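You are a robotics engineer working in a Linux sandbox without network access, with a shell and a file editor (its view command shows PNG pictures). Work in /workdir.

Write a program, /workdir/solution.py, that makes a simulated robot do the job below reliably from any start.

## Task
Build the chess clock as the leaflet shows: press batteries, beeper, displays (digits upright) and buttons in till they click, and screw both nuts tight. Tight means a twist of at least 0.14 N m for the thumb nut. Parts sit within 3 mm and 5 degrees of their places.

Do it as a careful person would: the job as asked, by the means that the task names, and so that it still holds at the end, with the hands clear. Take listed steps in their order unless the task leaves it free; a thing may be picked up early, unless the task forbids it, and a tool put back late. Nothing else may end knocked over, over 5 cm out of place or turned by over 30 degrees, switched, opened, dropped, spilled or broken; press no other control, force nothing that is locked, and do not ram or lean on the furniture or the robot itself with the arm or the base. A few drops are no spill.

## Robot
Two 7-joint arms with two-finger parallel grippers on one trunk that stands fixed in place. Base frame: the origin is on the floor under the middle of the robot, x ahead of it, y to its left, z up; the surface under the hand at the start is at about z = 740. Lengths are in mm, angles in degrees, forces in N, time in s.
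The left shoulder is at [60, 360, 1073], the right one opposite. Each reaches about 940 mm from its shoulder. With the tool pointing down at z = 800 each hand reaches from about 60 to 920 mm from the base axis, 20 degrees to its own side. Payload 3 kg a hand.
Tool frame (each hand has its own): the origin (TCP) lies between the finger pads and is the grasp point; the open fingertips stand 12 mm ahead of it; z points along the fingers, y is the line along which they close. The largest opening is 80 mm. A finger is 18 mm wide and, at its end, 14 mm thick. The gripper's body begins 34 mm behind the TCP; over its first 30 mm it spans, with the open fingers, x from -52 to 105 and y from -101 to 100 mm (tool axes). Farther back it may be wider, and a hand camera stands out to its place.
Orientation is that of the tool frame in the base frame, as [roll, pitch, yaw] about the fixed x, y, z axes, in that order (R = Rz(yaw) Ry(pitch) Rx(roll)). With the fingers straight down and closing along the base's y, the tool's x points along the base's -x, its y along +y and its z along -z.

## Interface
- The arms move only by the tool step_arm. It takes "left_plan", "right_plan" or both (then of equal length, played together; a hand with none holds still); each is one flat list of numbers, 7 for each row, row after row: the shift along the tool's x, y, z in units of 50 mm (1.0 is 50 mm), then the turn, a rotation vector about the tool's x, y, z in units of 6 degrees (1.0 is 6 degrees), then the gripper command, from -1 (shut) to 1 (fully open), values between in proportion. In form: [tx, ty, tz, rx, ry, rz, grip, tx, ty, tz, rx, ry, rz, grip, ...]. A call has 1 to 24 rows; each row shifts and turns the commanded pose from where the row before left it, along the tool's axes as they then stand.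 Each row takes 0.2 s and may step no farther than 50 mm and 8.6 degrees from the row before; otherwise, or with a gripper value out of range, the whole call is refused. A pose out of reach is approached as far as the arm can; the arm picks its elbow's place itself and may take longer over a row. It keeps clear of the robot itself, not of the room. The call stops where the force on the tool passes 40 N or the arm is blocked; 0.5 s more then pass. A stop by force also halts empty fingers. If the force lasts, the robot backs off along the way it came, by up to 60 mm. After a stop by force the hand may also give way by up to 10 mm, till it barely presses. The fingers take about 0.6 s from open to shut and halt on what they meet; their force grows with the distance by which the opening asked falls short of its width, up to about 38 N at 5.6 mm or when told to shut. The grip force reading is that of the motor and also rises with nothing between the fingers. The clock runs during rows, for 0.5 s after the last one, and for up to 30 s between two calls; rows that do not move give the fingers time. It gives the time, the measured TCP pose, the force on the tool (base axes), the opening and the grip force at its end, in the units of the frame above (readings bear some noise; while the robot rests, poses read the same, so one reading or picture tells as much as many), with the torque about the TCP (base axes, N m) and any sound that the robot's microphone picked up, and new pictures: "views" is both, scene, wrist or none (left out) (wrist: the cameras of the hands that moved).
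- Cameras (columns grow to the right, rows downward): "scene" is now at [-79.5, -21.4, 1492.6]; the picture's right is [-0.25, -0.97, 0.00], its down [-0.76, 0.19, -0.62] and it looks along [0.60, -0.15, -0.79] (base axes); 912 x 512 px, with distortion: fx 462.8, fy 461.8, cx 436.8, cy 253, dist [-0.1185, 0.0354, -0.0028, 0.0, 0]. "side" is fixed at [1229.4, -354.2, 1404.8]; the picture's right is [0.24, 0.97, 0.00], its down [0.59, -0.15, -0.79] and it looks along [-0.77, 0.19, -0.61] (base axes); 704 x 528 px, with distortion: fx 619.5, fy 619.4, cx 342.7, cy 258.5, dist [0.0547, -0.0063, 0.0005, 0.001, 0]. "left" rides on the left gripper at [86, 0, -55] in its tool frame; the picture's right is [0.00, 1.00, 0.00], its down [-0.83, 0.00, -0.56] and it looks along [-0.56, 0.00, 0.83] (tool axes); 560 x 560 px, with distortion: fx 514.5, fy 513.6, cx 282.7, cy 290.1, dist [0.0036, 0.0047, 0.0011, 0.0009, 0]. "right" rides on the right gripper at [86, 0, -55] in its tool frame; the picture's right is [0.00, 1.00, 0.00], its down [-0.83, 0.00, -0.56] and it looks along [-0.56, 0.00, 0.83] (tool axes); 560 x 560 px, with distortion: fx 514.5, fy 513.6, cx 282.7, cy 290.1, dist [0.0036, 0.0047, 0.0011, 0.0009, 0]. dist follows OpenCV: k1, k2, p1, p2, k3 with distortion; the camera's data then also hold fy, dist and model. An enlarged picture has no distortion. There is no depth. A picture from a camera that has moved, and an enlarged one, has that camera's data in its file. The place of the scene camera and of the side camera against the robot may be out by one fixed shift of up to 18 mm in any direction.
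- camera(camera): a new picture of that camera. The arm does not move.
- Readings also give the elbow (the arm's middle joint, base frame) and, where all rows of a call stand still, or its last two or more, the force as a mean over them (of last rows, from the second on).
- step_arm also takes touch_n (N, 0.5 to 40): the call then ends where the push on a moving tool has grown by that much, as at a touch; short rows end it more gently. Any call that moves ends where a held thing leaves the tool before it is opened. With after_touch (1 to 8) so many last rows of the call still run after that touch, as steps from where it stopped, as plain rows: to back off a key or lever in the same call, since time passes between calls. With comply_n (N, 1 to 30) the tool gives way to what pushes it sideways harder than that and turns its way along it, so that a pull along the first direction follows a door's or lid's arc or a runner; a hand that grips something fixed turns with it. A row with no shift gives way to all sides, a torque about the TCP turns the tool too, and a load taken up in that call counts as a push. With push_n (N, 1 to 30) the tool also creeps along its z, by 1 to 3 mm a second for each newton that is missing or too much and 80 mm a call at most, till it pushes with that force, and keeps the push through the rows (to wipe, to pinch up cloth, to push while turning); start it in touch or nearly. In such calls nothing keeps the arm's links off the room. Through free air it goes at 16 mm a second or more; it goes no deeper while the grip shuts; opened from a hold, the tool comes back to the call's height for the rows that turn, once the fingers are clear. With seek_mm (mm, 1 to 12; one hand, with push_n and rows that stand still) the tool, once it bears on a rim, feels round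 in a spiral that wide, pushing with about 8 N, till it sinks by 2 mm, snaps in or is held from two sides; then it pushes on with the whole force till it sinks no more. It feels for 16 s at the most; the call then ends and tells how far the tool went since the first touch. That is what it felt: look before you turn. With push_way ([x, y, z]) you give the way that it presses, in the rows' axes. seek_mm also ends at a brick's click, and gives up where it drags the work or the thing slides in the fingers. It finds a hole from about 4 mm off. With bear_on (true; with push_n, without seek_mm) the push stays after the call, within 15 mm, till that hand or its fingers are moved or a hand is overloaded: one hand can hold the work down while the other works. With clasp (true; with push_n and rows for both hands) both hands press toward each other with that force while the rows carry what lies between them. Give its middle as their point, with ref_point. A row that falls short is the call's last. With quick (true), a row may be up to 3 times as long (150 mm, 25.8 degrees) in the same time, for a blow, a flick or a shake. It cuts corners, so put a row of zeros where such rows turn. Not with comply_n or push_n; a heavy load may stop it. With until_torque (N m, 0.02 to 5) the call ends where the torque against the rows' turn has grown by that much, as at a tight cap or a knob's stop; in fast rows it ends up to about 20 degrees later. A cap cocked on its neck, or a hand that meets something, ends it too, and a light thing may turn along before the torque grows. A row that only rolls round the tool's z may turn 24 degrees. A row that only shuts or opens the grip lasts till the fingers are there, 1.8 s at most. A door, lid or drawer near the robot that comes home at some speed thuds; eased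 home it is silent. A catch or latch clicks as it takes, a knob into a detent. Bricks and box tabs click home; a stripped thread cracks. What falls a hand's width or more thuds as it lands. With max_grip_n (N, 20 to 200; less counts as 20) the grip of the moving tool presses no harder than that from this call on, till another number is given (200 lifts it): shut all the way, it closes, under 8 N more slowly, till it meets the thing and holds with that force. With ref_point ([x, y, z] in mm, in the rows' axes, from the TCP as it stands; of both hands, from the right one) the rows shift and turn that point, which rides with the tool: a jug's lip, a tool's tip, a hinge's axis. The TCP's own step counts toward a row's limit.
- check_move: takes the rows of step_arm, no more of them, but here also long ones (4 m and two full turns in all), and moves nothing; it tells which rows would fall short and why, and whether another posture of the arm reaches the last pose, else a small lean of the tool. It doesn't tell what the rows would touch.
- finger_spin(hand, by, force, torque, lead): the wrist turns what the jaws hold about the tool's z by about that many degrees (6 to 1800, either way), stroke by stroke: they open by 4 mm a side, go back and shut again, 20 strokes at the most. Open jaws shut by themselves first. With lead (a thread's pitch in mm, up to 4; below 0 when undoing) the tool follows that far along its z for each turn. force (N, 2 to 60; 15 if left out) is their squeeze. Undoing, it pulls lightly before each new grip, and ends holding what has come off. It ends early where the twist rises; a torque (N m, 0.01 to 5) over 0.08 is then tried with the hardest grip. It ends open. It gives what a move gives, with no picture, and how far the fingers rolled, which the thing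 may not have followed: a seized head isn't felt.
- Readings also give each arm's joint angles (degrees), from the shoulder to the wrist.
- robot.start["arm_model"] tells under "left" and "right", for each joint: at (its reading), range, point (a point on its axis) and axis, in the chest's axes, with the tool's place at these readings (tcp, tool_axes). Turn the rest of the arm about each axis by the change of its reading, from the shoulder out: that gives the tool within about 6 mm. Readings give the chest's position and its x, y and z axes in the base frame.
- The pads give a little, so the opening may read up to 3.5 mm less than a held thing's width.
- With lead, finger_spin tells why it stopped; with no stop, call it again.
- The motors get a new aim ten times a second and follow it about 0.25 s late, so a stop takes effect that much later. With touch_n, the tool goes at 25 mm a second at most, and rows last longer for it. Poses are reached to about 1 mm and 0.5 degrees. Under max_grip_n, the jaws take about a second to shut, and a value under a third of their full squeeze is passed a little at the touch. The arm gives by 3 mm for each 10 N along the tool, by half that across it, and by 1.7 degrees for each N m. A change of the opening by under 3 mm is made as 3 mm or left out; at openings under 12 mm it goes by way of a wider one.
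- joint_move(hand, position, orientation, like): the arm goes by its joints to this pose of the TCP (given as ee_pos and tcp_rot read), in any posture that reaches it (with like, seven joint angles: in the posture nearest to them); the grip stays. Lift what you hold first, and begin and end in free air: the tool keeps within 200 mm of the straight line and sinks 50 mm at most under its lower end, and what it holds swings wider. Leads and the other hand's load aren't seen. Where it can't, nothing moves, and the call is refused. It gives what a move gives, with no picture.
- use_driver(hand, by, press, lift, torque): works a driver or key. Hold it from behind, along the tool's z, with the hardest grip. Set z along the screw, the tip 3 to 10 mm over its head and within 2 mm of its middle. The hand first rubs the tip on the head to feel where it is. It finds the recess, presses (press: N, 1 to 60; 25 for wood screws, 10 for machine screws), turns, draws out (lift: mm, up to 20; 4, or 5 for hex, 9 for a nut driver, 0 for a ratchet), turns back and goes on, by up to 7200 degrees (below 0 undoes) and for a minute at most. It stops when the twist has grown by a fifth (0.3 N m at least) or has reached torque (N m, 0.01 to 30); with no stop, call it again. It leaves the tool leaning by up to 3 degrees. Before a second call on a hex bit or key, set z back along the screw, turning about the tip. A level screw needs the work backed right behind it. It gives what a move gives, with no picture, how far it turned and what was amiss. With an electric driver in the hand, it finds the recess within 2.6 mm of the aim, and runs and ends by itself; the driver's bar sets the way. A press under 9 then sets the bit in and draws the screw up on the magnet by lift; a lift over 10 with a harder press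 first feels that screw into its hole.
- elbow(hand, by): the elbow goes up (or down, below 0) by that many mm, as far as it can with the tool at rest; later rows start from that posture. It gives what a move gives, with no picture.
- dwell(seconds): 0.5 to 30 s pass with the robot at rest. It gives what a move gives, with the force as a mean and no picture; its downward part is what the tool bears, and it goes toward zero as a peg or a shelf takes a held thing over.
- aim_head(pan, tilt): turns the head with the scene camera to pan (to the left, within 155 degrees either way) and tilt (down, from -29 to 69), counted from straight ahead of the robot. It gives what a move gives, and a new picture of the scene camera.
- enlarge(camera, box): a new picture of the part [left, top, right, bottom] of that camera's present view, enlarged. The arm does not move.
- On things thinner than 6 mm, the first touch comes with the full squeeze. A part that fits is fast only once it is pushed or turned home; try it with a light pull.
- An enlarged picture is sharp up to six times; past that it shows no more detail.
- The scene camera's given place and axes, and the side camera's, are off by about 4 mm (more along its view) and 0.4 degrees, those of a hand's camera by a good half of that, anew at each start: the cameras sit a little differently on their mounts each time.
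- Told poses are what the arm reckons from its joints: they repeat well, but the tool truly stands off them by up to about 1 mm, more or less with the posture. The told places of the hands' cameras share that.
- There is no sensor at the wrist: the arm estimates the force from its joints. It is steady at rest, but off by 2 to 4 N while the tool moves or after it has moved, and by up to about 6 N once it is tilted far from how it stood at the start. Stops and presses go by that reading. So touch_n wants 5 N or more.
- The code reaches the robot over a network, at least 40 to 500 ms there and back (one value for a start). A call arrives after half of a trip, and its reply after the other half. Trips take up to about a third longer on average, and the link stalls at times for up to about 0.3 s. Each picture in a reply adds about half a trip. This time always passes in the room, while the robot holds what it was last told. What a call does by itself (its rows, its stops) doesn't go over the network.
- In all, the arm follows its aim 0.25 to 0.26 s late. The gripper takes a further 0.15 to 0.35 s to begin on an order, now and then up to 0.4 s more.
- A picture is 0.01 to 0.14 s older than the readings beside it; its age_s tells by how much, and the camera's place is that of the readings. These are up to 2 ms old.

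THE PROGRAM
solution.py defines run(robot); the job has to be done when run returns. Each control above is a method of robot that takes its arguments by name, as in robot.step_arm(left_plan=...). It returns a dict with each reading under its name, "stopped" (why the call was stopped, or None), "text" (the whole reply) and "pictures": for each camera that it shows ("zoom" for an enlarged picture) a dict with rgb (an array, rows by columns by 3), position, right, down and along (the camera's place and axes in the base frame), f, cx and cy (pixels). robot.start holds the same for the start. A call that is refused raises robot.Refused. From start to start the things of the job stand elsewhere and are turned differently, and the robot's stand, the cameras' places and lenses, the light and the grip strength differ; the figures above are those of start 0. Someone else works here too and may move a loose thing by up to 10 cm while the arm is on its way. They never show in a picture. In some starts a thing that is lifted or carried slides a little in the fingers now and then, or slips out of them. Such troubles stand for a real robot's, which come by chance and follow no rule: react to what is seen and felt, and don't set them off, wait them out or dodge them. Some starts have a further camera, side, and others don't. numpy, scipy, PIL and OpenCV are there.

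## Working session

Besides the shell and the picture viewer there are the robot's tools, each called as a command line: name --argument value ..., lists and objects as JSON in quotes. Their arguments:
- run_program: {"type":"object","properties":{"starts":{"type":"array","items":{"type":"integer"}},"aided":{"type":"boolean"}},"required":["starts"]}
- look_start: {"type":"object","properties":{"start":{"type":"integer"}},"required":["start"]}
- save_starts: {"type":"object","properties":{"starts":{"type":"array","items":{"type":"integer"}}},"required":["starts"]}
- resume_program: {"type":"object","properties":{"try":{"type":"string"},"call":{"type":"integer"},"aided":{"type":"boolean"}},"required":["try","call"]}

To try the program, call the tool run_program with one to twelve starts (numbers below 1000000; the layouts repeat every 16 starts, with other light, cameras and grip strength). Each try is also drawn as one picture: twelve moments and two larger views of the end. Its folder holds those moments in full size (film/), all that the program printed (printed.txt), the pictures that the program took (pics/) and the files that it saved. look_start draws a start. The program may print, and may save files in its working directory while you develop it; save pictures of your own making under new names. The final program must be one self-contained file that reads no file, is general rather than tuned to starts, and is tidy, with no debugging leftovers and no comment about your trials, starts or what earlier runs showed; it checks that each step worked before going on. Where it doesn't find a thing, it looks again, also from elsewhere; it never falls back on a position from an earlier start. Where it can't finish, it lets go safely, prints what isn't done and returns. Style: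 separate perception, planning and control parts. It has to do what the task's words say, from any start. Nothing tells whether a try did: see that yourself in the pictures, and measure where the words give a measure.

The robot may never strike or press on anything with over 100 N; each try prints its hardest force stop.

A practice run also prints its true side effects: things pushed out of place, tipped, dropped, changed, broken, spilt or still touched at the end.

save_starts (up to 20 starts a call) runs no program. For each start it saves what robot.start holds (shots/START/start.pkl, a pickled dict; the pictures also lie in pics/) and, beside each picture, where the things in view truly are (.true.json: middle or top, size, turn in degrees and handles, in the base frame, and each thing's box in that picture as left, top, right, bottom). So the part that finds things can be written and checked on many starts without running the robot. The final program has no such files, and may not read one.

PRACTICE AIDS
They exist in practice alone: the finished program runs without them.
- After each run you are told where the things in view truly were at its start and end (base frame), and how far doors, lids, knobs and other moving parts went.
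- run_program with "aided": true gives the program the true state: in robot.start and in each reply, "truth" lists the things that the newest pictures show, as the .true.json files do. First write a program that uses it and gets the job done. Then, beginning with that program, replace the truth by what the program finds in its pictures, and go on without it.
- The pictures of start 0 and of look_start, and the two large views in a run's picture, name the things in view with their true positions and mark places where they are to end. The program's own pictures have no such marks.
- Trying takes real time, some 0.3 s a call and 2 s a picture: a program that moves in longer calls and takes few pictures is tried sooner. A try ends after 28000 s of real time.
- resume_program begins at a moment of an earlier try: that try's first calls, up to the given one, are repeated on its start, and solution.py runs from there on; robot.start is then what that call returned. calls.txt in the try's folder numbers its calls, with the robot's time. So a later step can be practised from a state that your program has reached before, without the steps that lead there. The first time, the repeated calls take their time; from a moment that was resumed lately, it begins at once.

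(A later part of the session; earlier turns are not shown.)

```bash
cd /workdir && wc -l src/*.py dev/*.py && cat src/00_head.py src/10_geometry.py src/20_shape.py
```

```text
    16 src/00_head.py
   105 src/10_geometry.py
   187 src/20_shape.py
   181 src/25_parts.py
    40 src/26_kinds.py
    33 src/27_slots.py
    75 src/28_palette.py
   251 src/30_view.py
   163 src/32_search.py
    39 src/34_calibrate.py
   173 src/36_world.py
    90 src/50_kin.py
    86 src/52_grasps.py
   247 src/54_planner.py
   231 src/60_control.py
   120 src/62_inspector.py
    97 src/64_handler.py
    69 src/66_fitter.py
    53 src/70_job.py
    41 dev/base.py
    46 dev/collect.py
    10 dev/core.py
    53 dev/data.py
   106 dev/debug.py
    75 dev/dims.py
    20 dev/dumps.py
    28 dev/exp1.py
    12 dev/exp2.py
    11 dev/exp3.py
    25 dev/exp4.py
    11 dev/exp5.py
    14 dev/exp6.py
     9 dev/m.py
    14 dev/maps.py
    88 dev/measure.py
    38 dev/models0.py
    10 dev/mont.py
    15 dev/rect.py
    32 dev/replay.py
    11 dev/show.py
  2925 total
"""Builds the chess clock of the leaflet with a two-armed robot.

Lengths are in mm, angles in degrees, forces in N.  The file has five parts: geometry,
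shapes (what the parts look like), perception, planning and control; the job itself is
at the end.
"""

import copy
import functools
import itertools

import cv2
import numpy as np
from scipy.spatial.transform import Rotation


# ======================================================================================
# Geometry
# ======================================================================================

X_AXIS, Y_AXIS, Z_AXIS = np.eye(3)


def unit(v):
    v = np.asarray(v, float)
    return v / np.maximum(np.linalg.norm(v, axis=-1, keepdims=True), 1e-9)


def turn(rotvec):
    """Rotation matrix of a rotation vector in degrees."""
    return Rotation.from_rotvec(np.asarray(rotvec, float), degrees=True).as_matrix()


def turn_of(rot):
    """Rotation vector, in degrees, of a rotation matrix."""
    return Rotation.from_matrix(rot).as_rotvec(degrees=True)


def angle_between(a, b):
    return float(np.degrees(np.arccos(np.clip(unit(a) @ unit(b), -1.0, 1.0))))


def wrap(angle, period=360.0):
    return (angle + period / 2) % period - period / 2


def heading(v):
    return float(np.degrees(np.arctan2(v[1], v[0])))


def level(angle):
    """Horizontal unit vector with the given heading."""
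    return np.array([np.cos(np.radians(angle)), np.sin(np.radians(angle)), 0.0])


def shortest_turn(a, b):
    """The smallest rotation that takes direction a to direction b."""
    axis = np.cross(unit(a), unit(b))
    if np.linalg.norm(axis) < 1e-9:
        axis = np.cross(a, X_AXIS if abs(unit(a)[0]) < 0.9 else Y_AXIS)
    return turn(unit(axis) * angle_between(a, b))


class Pose:
    """A rigid transform: position p and rotation matrix R."""

    def __init__(self, p=(0, 0, 0), rot=None):
        self.p = np.array(p, float)
        self.R = np.eye(3) if rot is None else np.array(rot, float)

    def __matmul__(self, other):
        return Pose(self.R @ other.p + self.p, self.R @ other.R)

    def __call__(self, points):
        return np.asarray(points, float) @ self.R.T + self.p

    def __repr__(self):
        return f"at {np.round(self.p, 1)}, turned {self.yaw:.1f}, tilted {self.tilt:.1f}"

    def inverse(self):
        return Pose(-self.R.T @ self.p, self.R.T)

    def shifted(self, shift):
        return Pose(self.p + np.asarray(shift, float), self.R)

    def lifted(self, height):
        return self.shifted([0, 0, height])

    def advanced(self, distance):
        """Shifted along its own z."""
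        return self.shifted(self.R[:, 2] * distance)

    def nudged(self, step):
        """Shifted by step[:3] and turned about its own origin by step[3:] (outer axes)."""
        return Pose(self.p + step[:3], turn(step[3:]) @ self.R)

    def offset_from(self, other):
        """The step for which other.nudged(step) is this pose."""
        return np.r_[self.p - other.p, turn_of(self.R @ other.R.T)]

    def towards(self, other, share):
        return self.nudged(other.offset_from(self) * share)

    @property
    def yaw(self):
        return heading(self.R[:, 0])

    @property
    def tilt(self):
        return angle_between(self.R[:, 2], Z_AXIS)


def flat_pose(p, yaw):
    return Pose(p, turn([0, 0, yaw]))


def tool_axes(yaw, lean=0.0):
    """Fingers down. At yaw 0 the hand camera is nearest the robot; lean raises the camera."""
    return turn([0, 0, yaw]) @ np.diag([-1.0, 1.0, -1.0]) @ turn([0, lean, 0])


# ======================================================================================
# Shapes: the edges, the bulk and the colours of every part, each in its own frame
# ======================================================================================


class Shape:
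    """Sampled edges to match against pictures, and coloured boxes and upright rods as bulk."""

    def __init__(self, colour, spacing):
        self.colour, self.spacing = colour, spacing
        self.points, self.tangents = np.zeros((0, 3)), np.zeros((0, 3))
        self.fillets = np.zeros((0, 3))     # from each point to the axis of its edge's rounding
        self.curve_of = np.zeros(0, int)
        self.flanks = []                    # x, y, (radius, z), (radius, z)
        self.boxes = np.zeros((0, 2, 3))    # lowest and highest corner
        self.rods = np.zeros((0, 5))        # x, y, radius, lowest z, highest z
        self.box_colours, self.rod_colours = [], []
        self.marks = []                     # a dark and a light point, to tell its ends apart

    def _curve(self, points, tangents, fillets=0.0):
        number = self.curve_of.max(initial=-1) + 1
        self.points = np.vstack([self.points, points])
        self.tangents = np.vstack([self.tangents, tangents])
        self.fillets = np.vstack([self.fillets, np.zeros_like(points) + fillets])
        self.curve_of = np.r_[self.curve_of, np.full(len(points), number)]

    def _shares(self, length):
        count = max(2, int(round(length / self.spacing)))
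        return (np.arange(count) + 1.0) / (count + 1)

    def line(self, a, b, fillet=0.0):
        a, b = np.array(a, float), np.array(b, float)
        shares = self._shares(np.linalg.norm(b - a))
        self._curve(a + shares[:, None] * (b - a), np.tile(unit(b - a), (len(shares), 1)), fillet)

    def rect(self, x, y, length, width, z, corner=0.0, radius=0.0):
        """A level rectangle; its edges are rounded as a top's, or with a radius below zero as a bottom's."""
        dx, dy = length / 2, width / 2
        for side in (-1, 1):
            inward = -side * abs(radius)
            self.line([x - dx + corner, y + side * dy, z], [x + dx - corner, y + side * dy, z], [0, inward, -radius])
            self.line([x + side * dx, y - dy + corner, z], [x + side * dx, y + dy - corner, z], [inward, 0, -radius])

    def ring(self, x, y, radius, z):
        count = max(12, int(2 * np.pi * radius / self.spacing))
        angles = np.arange(count) * 2 * np.pi / count
        cos, sin, zero = np.cos(angles), np.sin(angles), np.zeros(count)
        self._curve(np.c_[x + radius * cos, y + radius * sin, zero + z], np.c_[-sin, cos, zero])

    def uprights(self, x, y, length, width, low, high, radius=0.0):
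        for sx, sy in itertools.product((-1, 1), repeat=2):
            place = [x + sx * length / 2, y + sy * width / 2]
            self.line([*place, low], [*place, high], [-sx * radius, -sy * radius, 0])

    def box(self, x, y, length, width, low, high, colour=None):
        corners = [[x - length / 2, y - width / 2, low], [x + length / 2, y + width / 2, high]]
        self.boxes = np.concatenate([self.boxes, [corners]])
        self.box_colours.append(colour or self.colour)

    def rod(self, x, y, radius, low, high, colour=None):
        self.rods = np.vstack([self.rods, [x, y, radius, low, high]])
        self.rod_colours.append(colour or self.colour)

    def block(self, x, y, length, width, low, high, colour=None, radius=0.0):
        """A box with its top and upright edges, rounded to that radius."""
        self.box(x, y, length, width, low, high, colour)
        self.rect(x, y, length, width, high, radius=radius)
        self.uprights(x, y, length, width, low, high, radius)

    def patch(self, x, y, length, width, z, colour):
        """A rectangle of another colour on a top face."""
        self.box(x, y, length, width, z - 0.05, z + 0.05, colour)
        self.rect(x, y, length, width, z)

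    def spot(self, x, y, radius, z, colour):
        """A circle of another colour, or the mouth of a hole, on a top or bottom face."""
        self.rod(x, y, radius, z - 0.05, z + 0.05, colour)
        self.ring(x, y, radius, z)

    def lathe(self, x, y, profile, rims, colour=None):
        """A solid of revolution from (radius, z) corners, z rising; rims are those that show."""
        for index in rims:
            self.ring(x, y, *profile[index])
        for (r0, z0), (r1, z1) in zip(profile, profile[1:]):
            if z1 > z0:
                self.rod(x, y, min(r0, r1), z0, z1, colour)
            if z1 - z0 > 1.5:
                self.flanks.append((x, y, (r0, z0), (r1, z1)))

    def include(self, other, pose):
        """Adds another shape at a pose that is square to this one's axes, or nearly so."""
        for number in np.unique(other.curve_of):
            own = other.curve_of == number
            self._curve(pose(other.points[own]), other.tangents[own] @ pose.R.T, other.fillets[own] @ pose.R.T)
        boxes = list(zip(other.boxes, other.box_colours))
        for (x, y, radius, low, high), colour in zip(other.rods, other.rod_colours):
            if pose.tilt < 10:
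                self.rod(*pose([x, y, 0])[:2], radius, low + pose.p[2], high + pose.p[2], colour)
            else:
                boxes.append((np.array([[x, y, low], [x, y, high]]) + np.outer([-0.8, 0.8], [radius, radius, 0]), colour))
        for corners, colour in boxes:
            middle, size = pose(corners.mean(0)), np.abs(pose.R.round()) @ (corners[1] - corners[0])
            self.box(*middle[:2], *size[:2], middle[2] - size[2] / 2, middle[2] + size[2] / 2, colour)
        if pose.tilt < 10:
            self.flanks += [(*pose([x, y, 0])[:2], (r0, z0 + pose.p[2]), (r1, z1 + pose.p[2]))
                            for x, y, (r0, z0), (r1, z1) in other.flanks]

    def probes(self):
        """Points on the edges and corners, for measuring gaps."""
        corners = [list(itertools.product(*box.T)) for box in self.boxes]
        rims = [[x, y, z] + radius * level(angle) for x, y, radius, *heights in self.rods
                for z in heights for angle in range(0, 360, 45)]
        return np.vstack([self.points[::2], *corners, *rims])

    def bounds(self):
        """The lowest and highest corner of a box round the whole shape."""
        x, y, radius, low, high = self.rods.T
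        corners = np.vstack([*self.boxes, np.c_[x - radius, y - radius, low],
                             np.c_[x + radius, y + radius, high]])
        return corners.min(0), corners.max(0)

    @property
    def corners(self):
        return np.array(list(itertools.product(*zip(*self.bounds))))

    def edges(self, eye):
        """Points and tangents of all edges and of the flanks' outlines, and how far rounding shifts each."""
        across = unit(np.cross(self.tangents, self.points - eye))
        facing = (across * self.fillets).sum(1, keepdims=True)
        radius = np.linalg.norm(self.fillets, axis=1, keepdims=True) / np.sqrt(2)
        shifts = np.where(np.abs(facing) > radius, self.fillets - np.sign(facing) * radius * across, 0.3 * self.fillets)
        points, tangents = [self.points], [self.tangents]
        for x, y, (r0, z0), (r1, z1) in self.flanks:
            sight = eye - [x, y, z0]
            cosine = (r0 + (r1 - r0) / (z1 - z0) * sight[2]) / max(np.hypot(sight[0], sight[1]), 1e-6)
            shares = self._shares(z1 - z0)[:, None]
            for side in (-1, 1) if abs(cosine) < 0.9 else ():
                out = level(heading(sight) + side * np.degrees(np.arccos(cosine)))
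                a, b = [x, y, z0] + r0 * out, [x, y, z1] + r1 * out
                points.append(a + shares * (b - a))
                tangents.append(np.tile(unit(b - a), (len(shares), 1)))
        points = np.vstack(points)
        return points, np.vstack(tangents), np.pad(shifts, ((0, len(points) - len(shifts)), (0, 0)))

    def entries(self, eye, rays, skin=0.0):
        """For each ray and each solid, less its skin, how far along the ray it begins."""
        rays = np.where(np.abs(rays) < 1e-9, 1e-9, rays)
        low, high = self.boxes[:, 0] + skin - eye, self.boxes[:, 1] - skin - eye
        enter, leave = 0.0, np.where((low < high).all(1), np.inf, -np.inf)
        for axis in range(3):
            near, far = low[:, axis] / rays[:, axis, None], high[:, axis] / rays[:, axis, None]
            enter, leave = np.maximum(enter, np.minimum(near, far)), np.minimum(leave, np.maximum(near, far))
        boxes = np.where(enter < leave, enter, np.inf)
        start = eye[:2] - self.rods[:, :2]
        a = (rays[:, :2] ** 2).sum(1)[:, None]
        b = rays[:, :2] @ start.T
        square = b * b - a * ((start ** 2).sum(1) - (self.rods[:, 2] - skin) ** 2)
        root = np.sqrt(np.maximum(square, 0))
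        low, high = self.rods[:, 3] + skin - eye[2], self.rods[:, 4] - skin - eye[2]
        near, far = low / rays[:, 2:], high / rays[:, 2:]
        enter = np.maximum(np.maximum((-b - root) / a, np.minimum(near, far)), 0)
        leave = np.minimum((-b + root) / a, np.maximum(near, far))
        return np.hstack([boxes, np.where((enter < leave) & (low < high), enter, np.inf)])

    def hides(self, eye, points, skin=0.12):
        """Which points lie behind the bulk as seen from eye."""
        return (self.entries(eye, points - eye, skin) < 1).any(1)

    def colours_along(self, eye, rays):
        """The name of the colour that each ray meets; an empty one where it passes by."""
        entries = self.entries(eye, rays)
        names = np.array(self.box_colours + self.rod_colours)
        return np.where(np.isfinite(entries).any(1), names[entries.argmin(1)], "")

    def distance(self, points):
        """How far each point is from the bulk; below zero inside it."""
        middle, half = self.boxes.mean(1), (self.boxes[:, 1] - self.boxes[:, 0]) / 2
        beyond = np.abs(points[:, None] - middle) - half
        boxes = np.linalg.norm(np.maximum(beyond, 0), axis=2) + np.minimum(beyond.max(2), 0)
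        radial = np.linalg.norm(points[:, None, :2] - self.rods[:, :2], axis=2) - self.rods[:, 2]
        axial = np.maximum(self.rods[:, 3] - points[:, 2:], points[:, 2:] - self.rods[:, 4])
        rods = np.hypot(np.maximum(radial, 0), np.maximum(axial, 0)) + np.minimum(np.maximum(radial, axial), 0)
        return np.hstack([boxes, rods]).min(1)
```

```bash
cd /workdir && cat src/25_parts.py src/26_kinds.py src/27_slots.py src/28_palette.py
```

```text
def case_shape():
    """Origin under the middle; x to the clock's right, y to its back."""
    shape = Shape("red", 2.5)
    shape.box(0, 0, 170, 100, 0, 6)
    shape.rect(0, 0, 170, 100, 26)
    shape.rect(0, 0, 164.2, 94.2, 26)
    shape.uprights(0, 0, 170, 100, 2, 26)
    shape.ring(0, -14, 9.8, 9.2)
    shape.ring(0, -14, 8.3, 9.2)
    for side in (-1, 1):
        shape.box(0, side * 48.5, 170, 3, 0, 26)
        shape.box(side * 83.5, 0, 3, 100, 0, 26)
        shape.lathe(side * 73, -32, [(5, 6), (5, 23)], [1])
        shape.lathe(side * 73, -32, [(2.5, 23), (2.5, 47.5), (1.5, 49)], [], "any")
        shape.block(side * 54, 34, 5.8, 9.6, 6, 24)
        shape.box(0, 34 + side * 8.1, 11.8, 4.3, 6, 27.8)
        for x in (20, 73):
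            shape.block(side * x, 12, 5.7, 5.7, 6, 23)
        for x in (13.7, 66.3):
            shape.block(side * x, -14, 1.6, 10, 6, 20, "any")
        for x in (23, 57):
            shape.box(side * x, -14, 5.7, 20, 6, 7, "black")
            for y in (-23.2, -4.8):
                shape.block(side * x, y, 5.7, 2.8, 6, 15.6, "black")
        for y in (25.9, 42.1):
            shape.block(side * 4.2, y, 3.4, 4.3, 27.8, 34)
    return shape


def cover_shape():
    shape = Shape("red", 2.5)
    shape.block(0, 0, 170, 100, 0, 15)
    shape.box(0, 34, 128, 24, 15, 28)
    shape.box(0, 34, 140, 12, 15, 28)
    for z in (15, 28):
        shape.rect(0, 34, 140, 23.8, z, 7)
    for side, colour in ((-1, "white"), (1, "black")):
        shape.patch(side * 42, -2, 60.4, 26.4, 15, "other")
        shape.patch(side * 30, 34, 14, 14, 28, colour)
        shape.spot(side * 50, 34, 4.6, 28, "other")
        for x, radius in ((13, 7.45), (39, 7.45), (73, 3)):
            shape.spot(side * x, -32, radius, 15, "other")
    return shape


def board_shape():
    shape = Shape("green", 2.0)
    shape.box(0, 0, 160, 60, 0, 2)
    shape.rect(0, 0, 160, 60, 2, 3)
    shape.block(0, 12, 16, 24, 2, 14, "black")
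    for side in (-1, 1):
        shape.spot(side * 73, -18, 3, 2, "other")
        shape.patch(side * 42, 12, 44, 6, 2, "brass")
        for x in (13, 39):
            shape.lathe(side * x, -18, [(2.3, 2), (2.3, 8), (1.6, 9)], [2], "any")
        for end in (-1, 1):
            shape.block(side * 42 + end * 30.3, 12, 2, 28.6, 2, 5, "black")
            for y in (-1.3, 25.3):
                shape.block(side * 42 + end * 20.3, y, 18, 2, 2, 5, "black")
    return shape


def display_shape():
    """Its marks lie on strokes of "5:00" where the face would be blank if it were upside down."""
    shape = Shape("glass", 1.5)
    shape.block(0, 0, 57.8, 23.8, 0, 14, "black")
    shape.patch(0, 0, 55.2, 21.2, 14, "glass")
    shape.box(0, 0, 40, 15, 14, 14.1, "any")
    for x, y in ((6.6, 1.8), (17.6, 2.0), (10.8, -3.0), (-14.0, 1.2)):
        shape.marks.append(([x, y, 14.2], [-x, -y, 14.2]))
    return shape


def battery_shape():
    shape = Shape("orange", 1.2)
    shape.lathe(0, 0, [(7.25, -21.5), (7.25, 21.5)], [0, 1])
    shape.lathe(0, 0, [(6.75, -25), (7.2, -24.5), (7.2, -21.5)], [0, 1], "any")
    shape.lathe(0, 0, [(7.2, 21.5), (7.2, 24.5), (6.75, 25)], [1, 2], "any")
    return shape


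def beeper_shape():
    shape = Shape("black", 1.0)
    shape.lathe(0, 0, [(8, 0), (8, 14.3), (7.4, 15)], [0, 1, 2])
    shape.spot(0, 0, 1.6, 15, "any")
    return shape


def button_shape():
    """The hole is at the lower end."""
    shape = Shape("cream", 0.8)
    shape.lathe(0, 0, [(6.1, 0), (6.5, 0.4), (6.5, 20.2), (5.3, 22)], [0, 2, 3])
    shape.spot(0, 0, 3.45, 0, "any")
    for angle in range(0, 360, 60):
        shape.marks.append((level(angle) - 0.2 * Z_AXIS, 4.8 * level(angle) - 0.2 * Z_AXIS))
    return shape


def nut_shape():
    shape = Shape("brass", 1.0)
    shape.lathe(0, 0, [(5.8, 0), (5.8, 4), (9.85, 4), (9.85, 14)], [0, 2, 3])
    for z in (0, 14):
        shape.spot(0, 0, 2.8, z, "any")
    return shape


def plunger_shape(colour):
    shape = Shape(colour, 1.0)
    shape.lathe(0, 0, [(4, 0), (4, 25)], [], "any")
    shape.lathe(0, 0, [(11, 25), (11, 35), (9, 37)], [0, 1, 2])
    return shape


def rocker_shape():
    """Origin in the middle of the axle, which runs along y."""
    shape = Shape("white", 2.0)
    shape.block(0, 0, 119.6, 9.5, -5, 5)
    shape.box(0, 0, 3, 20, -1.5, 1.5, "any")
    return shape


def square_tray_shape():
    shape = Shape("wood", 4.0)
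    shape.block(0, 0, 220, 210, 0, 8)
    for x in (-57, 57):
        shape.block(x, 63, 7.5, 48, 8, 17)
    for x in (-58, 39):
        shape.block(x, 1, 40, 14, 8, 12)
    for x, y in itertools.product((-68, 9), (-39.3, -58)):
        shape.block(x, y, 30, 3, 8, 12)
    return shape


def long_tray_shape():
    shape = Shape("wood", 4.0)
    shape.block(0, 0, 270, 150, 0, 8)
    for x in (-100, -20):
        shape.block(x, 38, 6, 20, 8, 15)
    for x in (53, 108):
        shape.lathe(x, 38, [(8, 8), (8, 18)], [1])
        shape.spot(x, 38, 4.5, 18, "any")
    return shape


def leaflet_shape():
    """The printed plate, with its origin at the middle of its foot."""
    shape = Shape("white", 8.0)
    shape.box(0, 151, 423, 302, -3, 0)
    shape.rect(0, 151, 423, 302, 0)
    shape.box(0, 150, 380, 250, 0, 0.1, "any")
    return shape


FINGERTIP = 12.0


@functools.cache
def fingers_shape(opening):
    """The two fingers in the tool frame."""
    shape = Shape("black", 2.5)
    for side in (-1, 1):
        for width, inner, outer, low, high in ((18, 0, 14, -6, FINGERTIP), (20, 5, 20, -15, -6), (22, 7, 25, -34, -15)):
            shape.block(0, side * (opening + inner + outer) / 2, width, outer - inner, low, high)
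    return shape


@functools.cache
def hand_shape(opening):
    """The fingers with the gripper's body, its camera and the wrist."""
    shape = Shape("black", 10.0)
    shape.include(fingers_shape(opening), Pose())
    shape.block(0, 0, 46, 202, -44, -34)
    shape.block(0, 0, 62, 202, -112, -44)
    shape.block(-40, 0, 24, 40, -86, -45)
    shape.block(93, 0, 32, 30, -88, -52)
    shape.block(55, 0, 60, 12, -102, -70)
    shape.block(0, 0, 96, 184, -150, -112)
    shape.lathe(0, 0, [(65, -270), (65, -150)], [0, 1])
    return shape


TABLE_Z = 740.0
TRAY_HEIGHT = 8.0


class Kind:
    """A sort of thing: its shape, how many there are, and how it comes to rest."""

    def __init__(self, name, shape, count=1, rests=None, round_=False, sway=0.2):
        self.name, self.shape, self.count = name, shape, count
        self.round = round_                 # the same at every turn about its z
        self.sway = sway                    # how far it may be tilted on a tray's ridges
        self.rests = rests or [Pose()]      # on a level surface at z = 0; the first is the usual
        low, high = shape.bounds
        self.middle, self.span = (low + high) / 2, float(np.linalg.norm(high - low))


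def on_side(height, tip=90.0):
    """A round thing that lies with its origin at that height."""
    return Pose([0, 0, height], turn([0, tip, 0]))


CASE = Kind("case", case_shape())
COVER = Kind("cover", cover_shape(), sway=1.0)
BOARD = Kind("board", board_shape(), sway=8.0)
ROCKER = Kind("rocker bar", rocker_shape(), rests=[Pose([0, 0, 12]), Pose([0, 0, 5])], sway=0.5)
DISPLAY = Kind("display", display_shape(), 2, sway=8.0)
BATTERY = Kind("battery", battery_shape(), 2, [on_side(7.25)], True, 6.0)
NUT = Kind("nut", nut_shape(), 2, [Pose(), on_side(9.85), on_side(14, 180)], True)
BUTTON = Kind("button", button_shape(), 4, [on_side(6.5), Pose(), on_side(22, 180)], True, 1.0)
WHITE_PLUNGER = Kind("white plunger", plunger_shape("white"), 1, [Pose(), on_side(3.8, 74), on_side(37, 180)], True)
BLACK_PLUNGER = Kind("black plunger", plunger_shape("black"), 1, WHITE_PLUNGER.rests, True)
BEEPER = Kind("beeper", beeper_shape(), 1, [Pose(), on_side(8)], True)
SQUARE_TRAY = Kind("square tray", square_tray_shape())
LONG_TRAY = Kind("long tray", long_tray_shape())
LEAFLET = Kind("leaflet", leaflet_shape(), rests=[Pose([0, 0, 3], turn([60, 0, 0]))])

TRAYS = [SQUARE_TRAY, LONG_TRAY]
PARTS = [COVER, BOARD, ROCKER, DISPLAY, BATTERY, NUT, WHITE_PLUNGER, BUTTON, BLACK_PLUNGER, BEEPER]


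class Slot:
    """A part's place in the case's frame."""

    def __init__(self, name, kind, place, entry, catch, base, rot=None):
        self.name, self.kind, self.pose = name, kind, Pose(place, rot)
        self.entry = entry                  # how far above its place it first meets a guide
        self.catch = catch                  # lower than this, it has passed all the guides' rims
        self.base = base                    # the kind of part that bears those guides

    @property
    def variants(self):
        """The poses in this place that come to the same."""
        upright = self.kind.round and self.pose.tilt < 1
        step = 15 if upright else 180 if self.kind in (BATTERY, ROCKER) else 360
        return [Pose(self.pose.p, turn([0, 0, yaw]) @ self.pose.R) for yaw in range(0, 360, step)]


SIDES = (("left", -1), ("right", 1))
SLOTS = [
    Slot("beeper", BEEPER, [0, -14, 6], 4, 4.5, CASE),
    *(Slot(f"{name} battery", BATTERY, [side * 40, -14, 14.7], 14, 6, CASE, turn([0, 90, 0])) for name, side in SIDES),
    Slot("board", BOARD, [0, -14, 23], 26, 1.5, CASE),
    *(Slot(f"{name} display", DISPLAY, [side * 42, -2, 25], 4, 4.5, BOARD) for name, side in SIDES),
    *(Slot(f"button {number}", BUTTON, [x, -32, 25], 7, 5, BOARD) for number, x in enumerate((-39, -13, 13, 39), 1)),
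    Slot("rocker bar", ROCKER, [0, 34, 29.8], 10, 2, CASE),
    Slot("cover", COVER, [0, 0, 26], 23, 1.5, CASE),
    *(Slot(f"{name} nut", NUT, [side * 73, -32, 41], 8, 9, CASE) for name, side in SIDES),
    Slot("white plunger", WHITE_PLUNGER, [-50, 34, 35], 19, 8, COVER),
    Slot("black plunger", BLACK_PLUNGER, [50, 34, 35], 19, 8, COVER),
]
CLICKING = (BEEPER, BATTERY, DISPLAY, BUTTON)


# ======================================================================================
# Perception: colours, pictures, and the finding and fitting of shapes in them
# ======================================================================================

# Shades of each colour, as tints (see below) relative to the table's: weight, middle, spread.
SHADES = [
    ("table", 0.77, (0.004, -0.002, -0.04), (0.019, 0.016, 0.21)),
    ("table", 0.23, (0.009, -0.009, -0.35), (0.024, 0.018, 0.36)),
    ("wood", 0.44, (0.342, -0.456, 0.09), (0.020, 0.027, 0.18)),
    ("wood", 0.39, (0.311, -0.396, 0.08), (0.018, 0.029, 0.27)),
    ("wood", 0.17, (0.360, -0.489, -0.72), (0.040, 0.074, 0.44)),
    ("red", 0.28, (0.643, -0.110, -0.41), (0.166, 0.020, 0.29)),
    ("red", 0.40, (1.053, -0.092, -0.64), (0.107, 0.020, 0.21)),
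    ("red", 0.33, (1.107, -0.038, -1.49), (0.379, 0.058, 0.39)),
    ("green", 0.20, (-0.224, -0.383, -0.25), (0.122, 0.078, 0.28)),
    ("green", 0.35, (-0.656, -0.614, -0.71), (0.102, 0.048, 0.19)),
    ("green", 0.44, (-0.904, -0.694, -0.89), (0.053, 0.026, 0.18)),
    ("glass", 0.46, (0.109, -0.259, 0.27), (0.016, 0.029, 0.18)),
    ("glass", 0.54, (0.098, -0.279, 0.12), (0.016, 0.018, 0.23)),
    ("black", 0.45, (0.167, -0.111, -0.90), (0.028, 0.024, 0.30)),
    ("black", 0.21, (0.262, -0.268, -1.37), (0.127, 0.118, 0.37)),
    ("black", 0.33, (0.016, -0.002, -1.57), (0.048, 0.037, 0.30)),
    ("orange", 0.38, (0.555, -0.871, -0.16), (0.037, 0.191, 0.29)),
    ("orange", 0.62, (0.623, -1.532, -0.56), (0.023, 0.243, 0.29)),
    ("brass", 0.49, (0.415, -1.109, -0.35), (0.024, 0.100, 0.31)),
    ("brass", 0.27, (0.240, -0.904, -0.87), (0.034, 0.162, 0.19)),
    ("brass", 0.24, (0.449, -1.316, -1.03), (0.059, 0.120, 0.30)),
    ("cream", 0.47, (0.209, -0.257, 0.38), (0.015, 0.020, 0.22)),
    ("cream", 0.36, (0.210, -0.266, 0.22), (0.017, 0.021, 0.25)),
    ("cream", 0.18, (0.165, -0.214, -0.39), (0.053, 0.063, 0.27)),
    ("white", 0.65, (0.181, -0.162, 0.45), (0.016, 0.016, 0.22)),
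    ("white", 0.17, (0.206, -0.183, -0.21), (0.078, 0.061, 0.27)),
    ("white", 0.18, (0.297, -0.340, -0.37), (0.019, 0.030, 0.17)),
]
COLOURS = list(dict.fromkeys(name for name, *_ in SHADES))


def tints(rgb):
    """Red against green, blue against green, and brightness, all as logarithms."""
    log = np.log(np.asarray(rgb, np.float32) + 6)
    return np.stack([log[..., 0] - log[..., 1], log[..., 2] - log[..., 1], log.mean(-1)], -1)


class Palette:
    """Tells colours apart for one camera, whose cast it takes from the blue table."""

    MIDDLES = np.array([middle for _, _, middle, _ in SHADES], np.float32)
    SPREADS = np.array([spread for *_, spread in SHADES], np.float32)
    MEMBERS = np.array([[weight * (name == colour) for colour in COLOURS] for name, weight, *_ in SHADES], np.float32)

    def __init__(self, rgb):
        pixels = tints(cv2.blur(rgb, (5, 5))[::3, ::3]).reshape(-1, 3)
        pixels = pixels[pixels[:, 2] > np.percentile(pixels[:, 2], 90) - 0.9]
        blueness = pixels[:, 1] - pixels[:, 0]
        self.cast = np.median(pixels[np.abs(blueness - np.percentile(blueness, 90)) < 0.03], axis=0)
        for _ in range(3):
            near = np.linalg.norm(pixels[:, :2] - self.cast[:2], axis=1) < 0.05
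            self.cast = np.median(pixels[near], axis=0)

    def shares(self, rgb):
        """For each pixel, how likely each of COLOURS is."""
        tint = (tints(rgb) - self.cast).reshape(-1, 3)
        sharp = self.SPREADS ** -2
        square = tint ** 2 @ sharp.T - 2 * tint @ (self.MIDDLES * sharp).T + (self.MIDDLES ** 2 * sharp).sum(1)
        density = (1 + square / 7) ** -5 / self.SPREADS.prod(1) @ self.MEMBERS
        return (density / (density.sum(1, keepdims=True) + 0.3)).reshape(*np.shape(rgb)[:-1], -1)


def colour_weights(names, own):
    """Turns colour names into weights on COLOURS; the ground round a part is 'not its own'."""
    weights = (np.asarray(names)[..., None] == np.array(COLOURS)).astype(np.float32)
    weights[np.isin(names, ("", "other")), COLOURS.index(own)] = -1
    return weights
```

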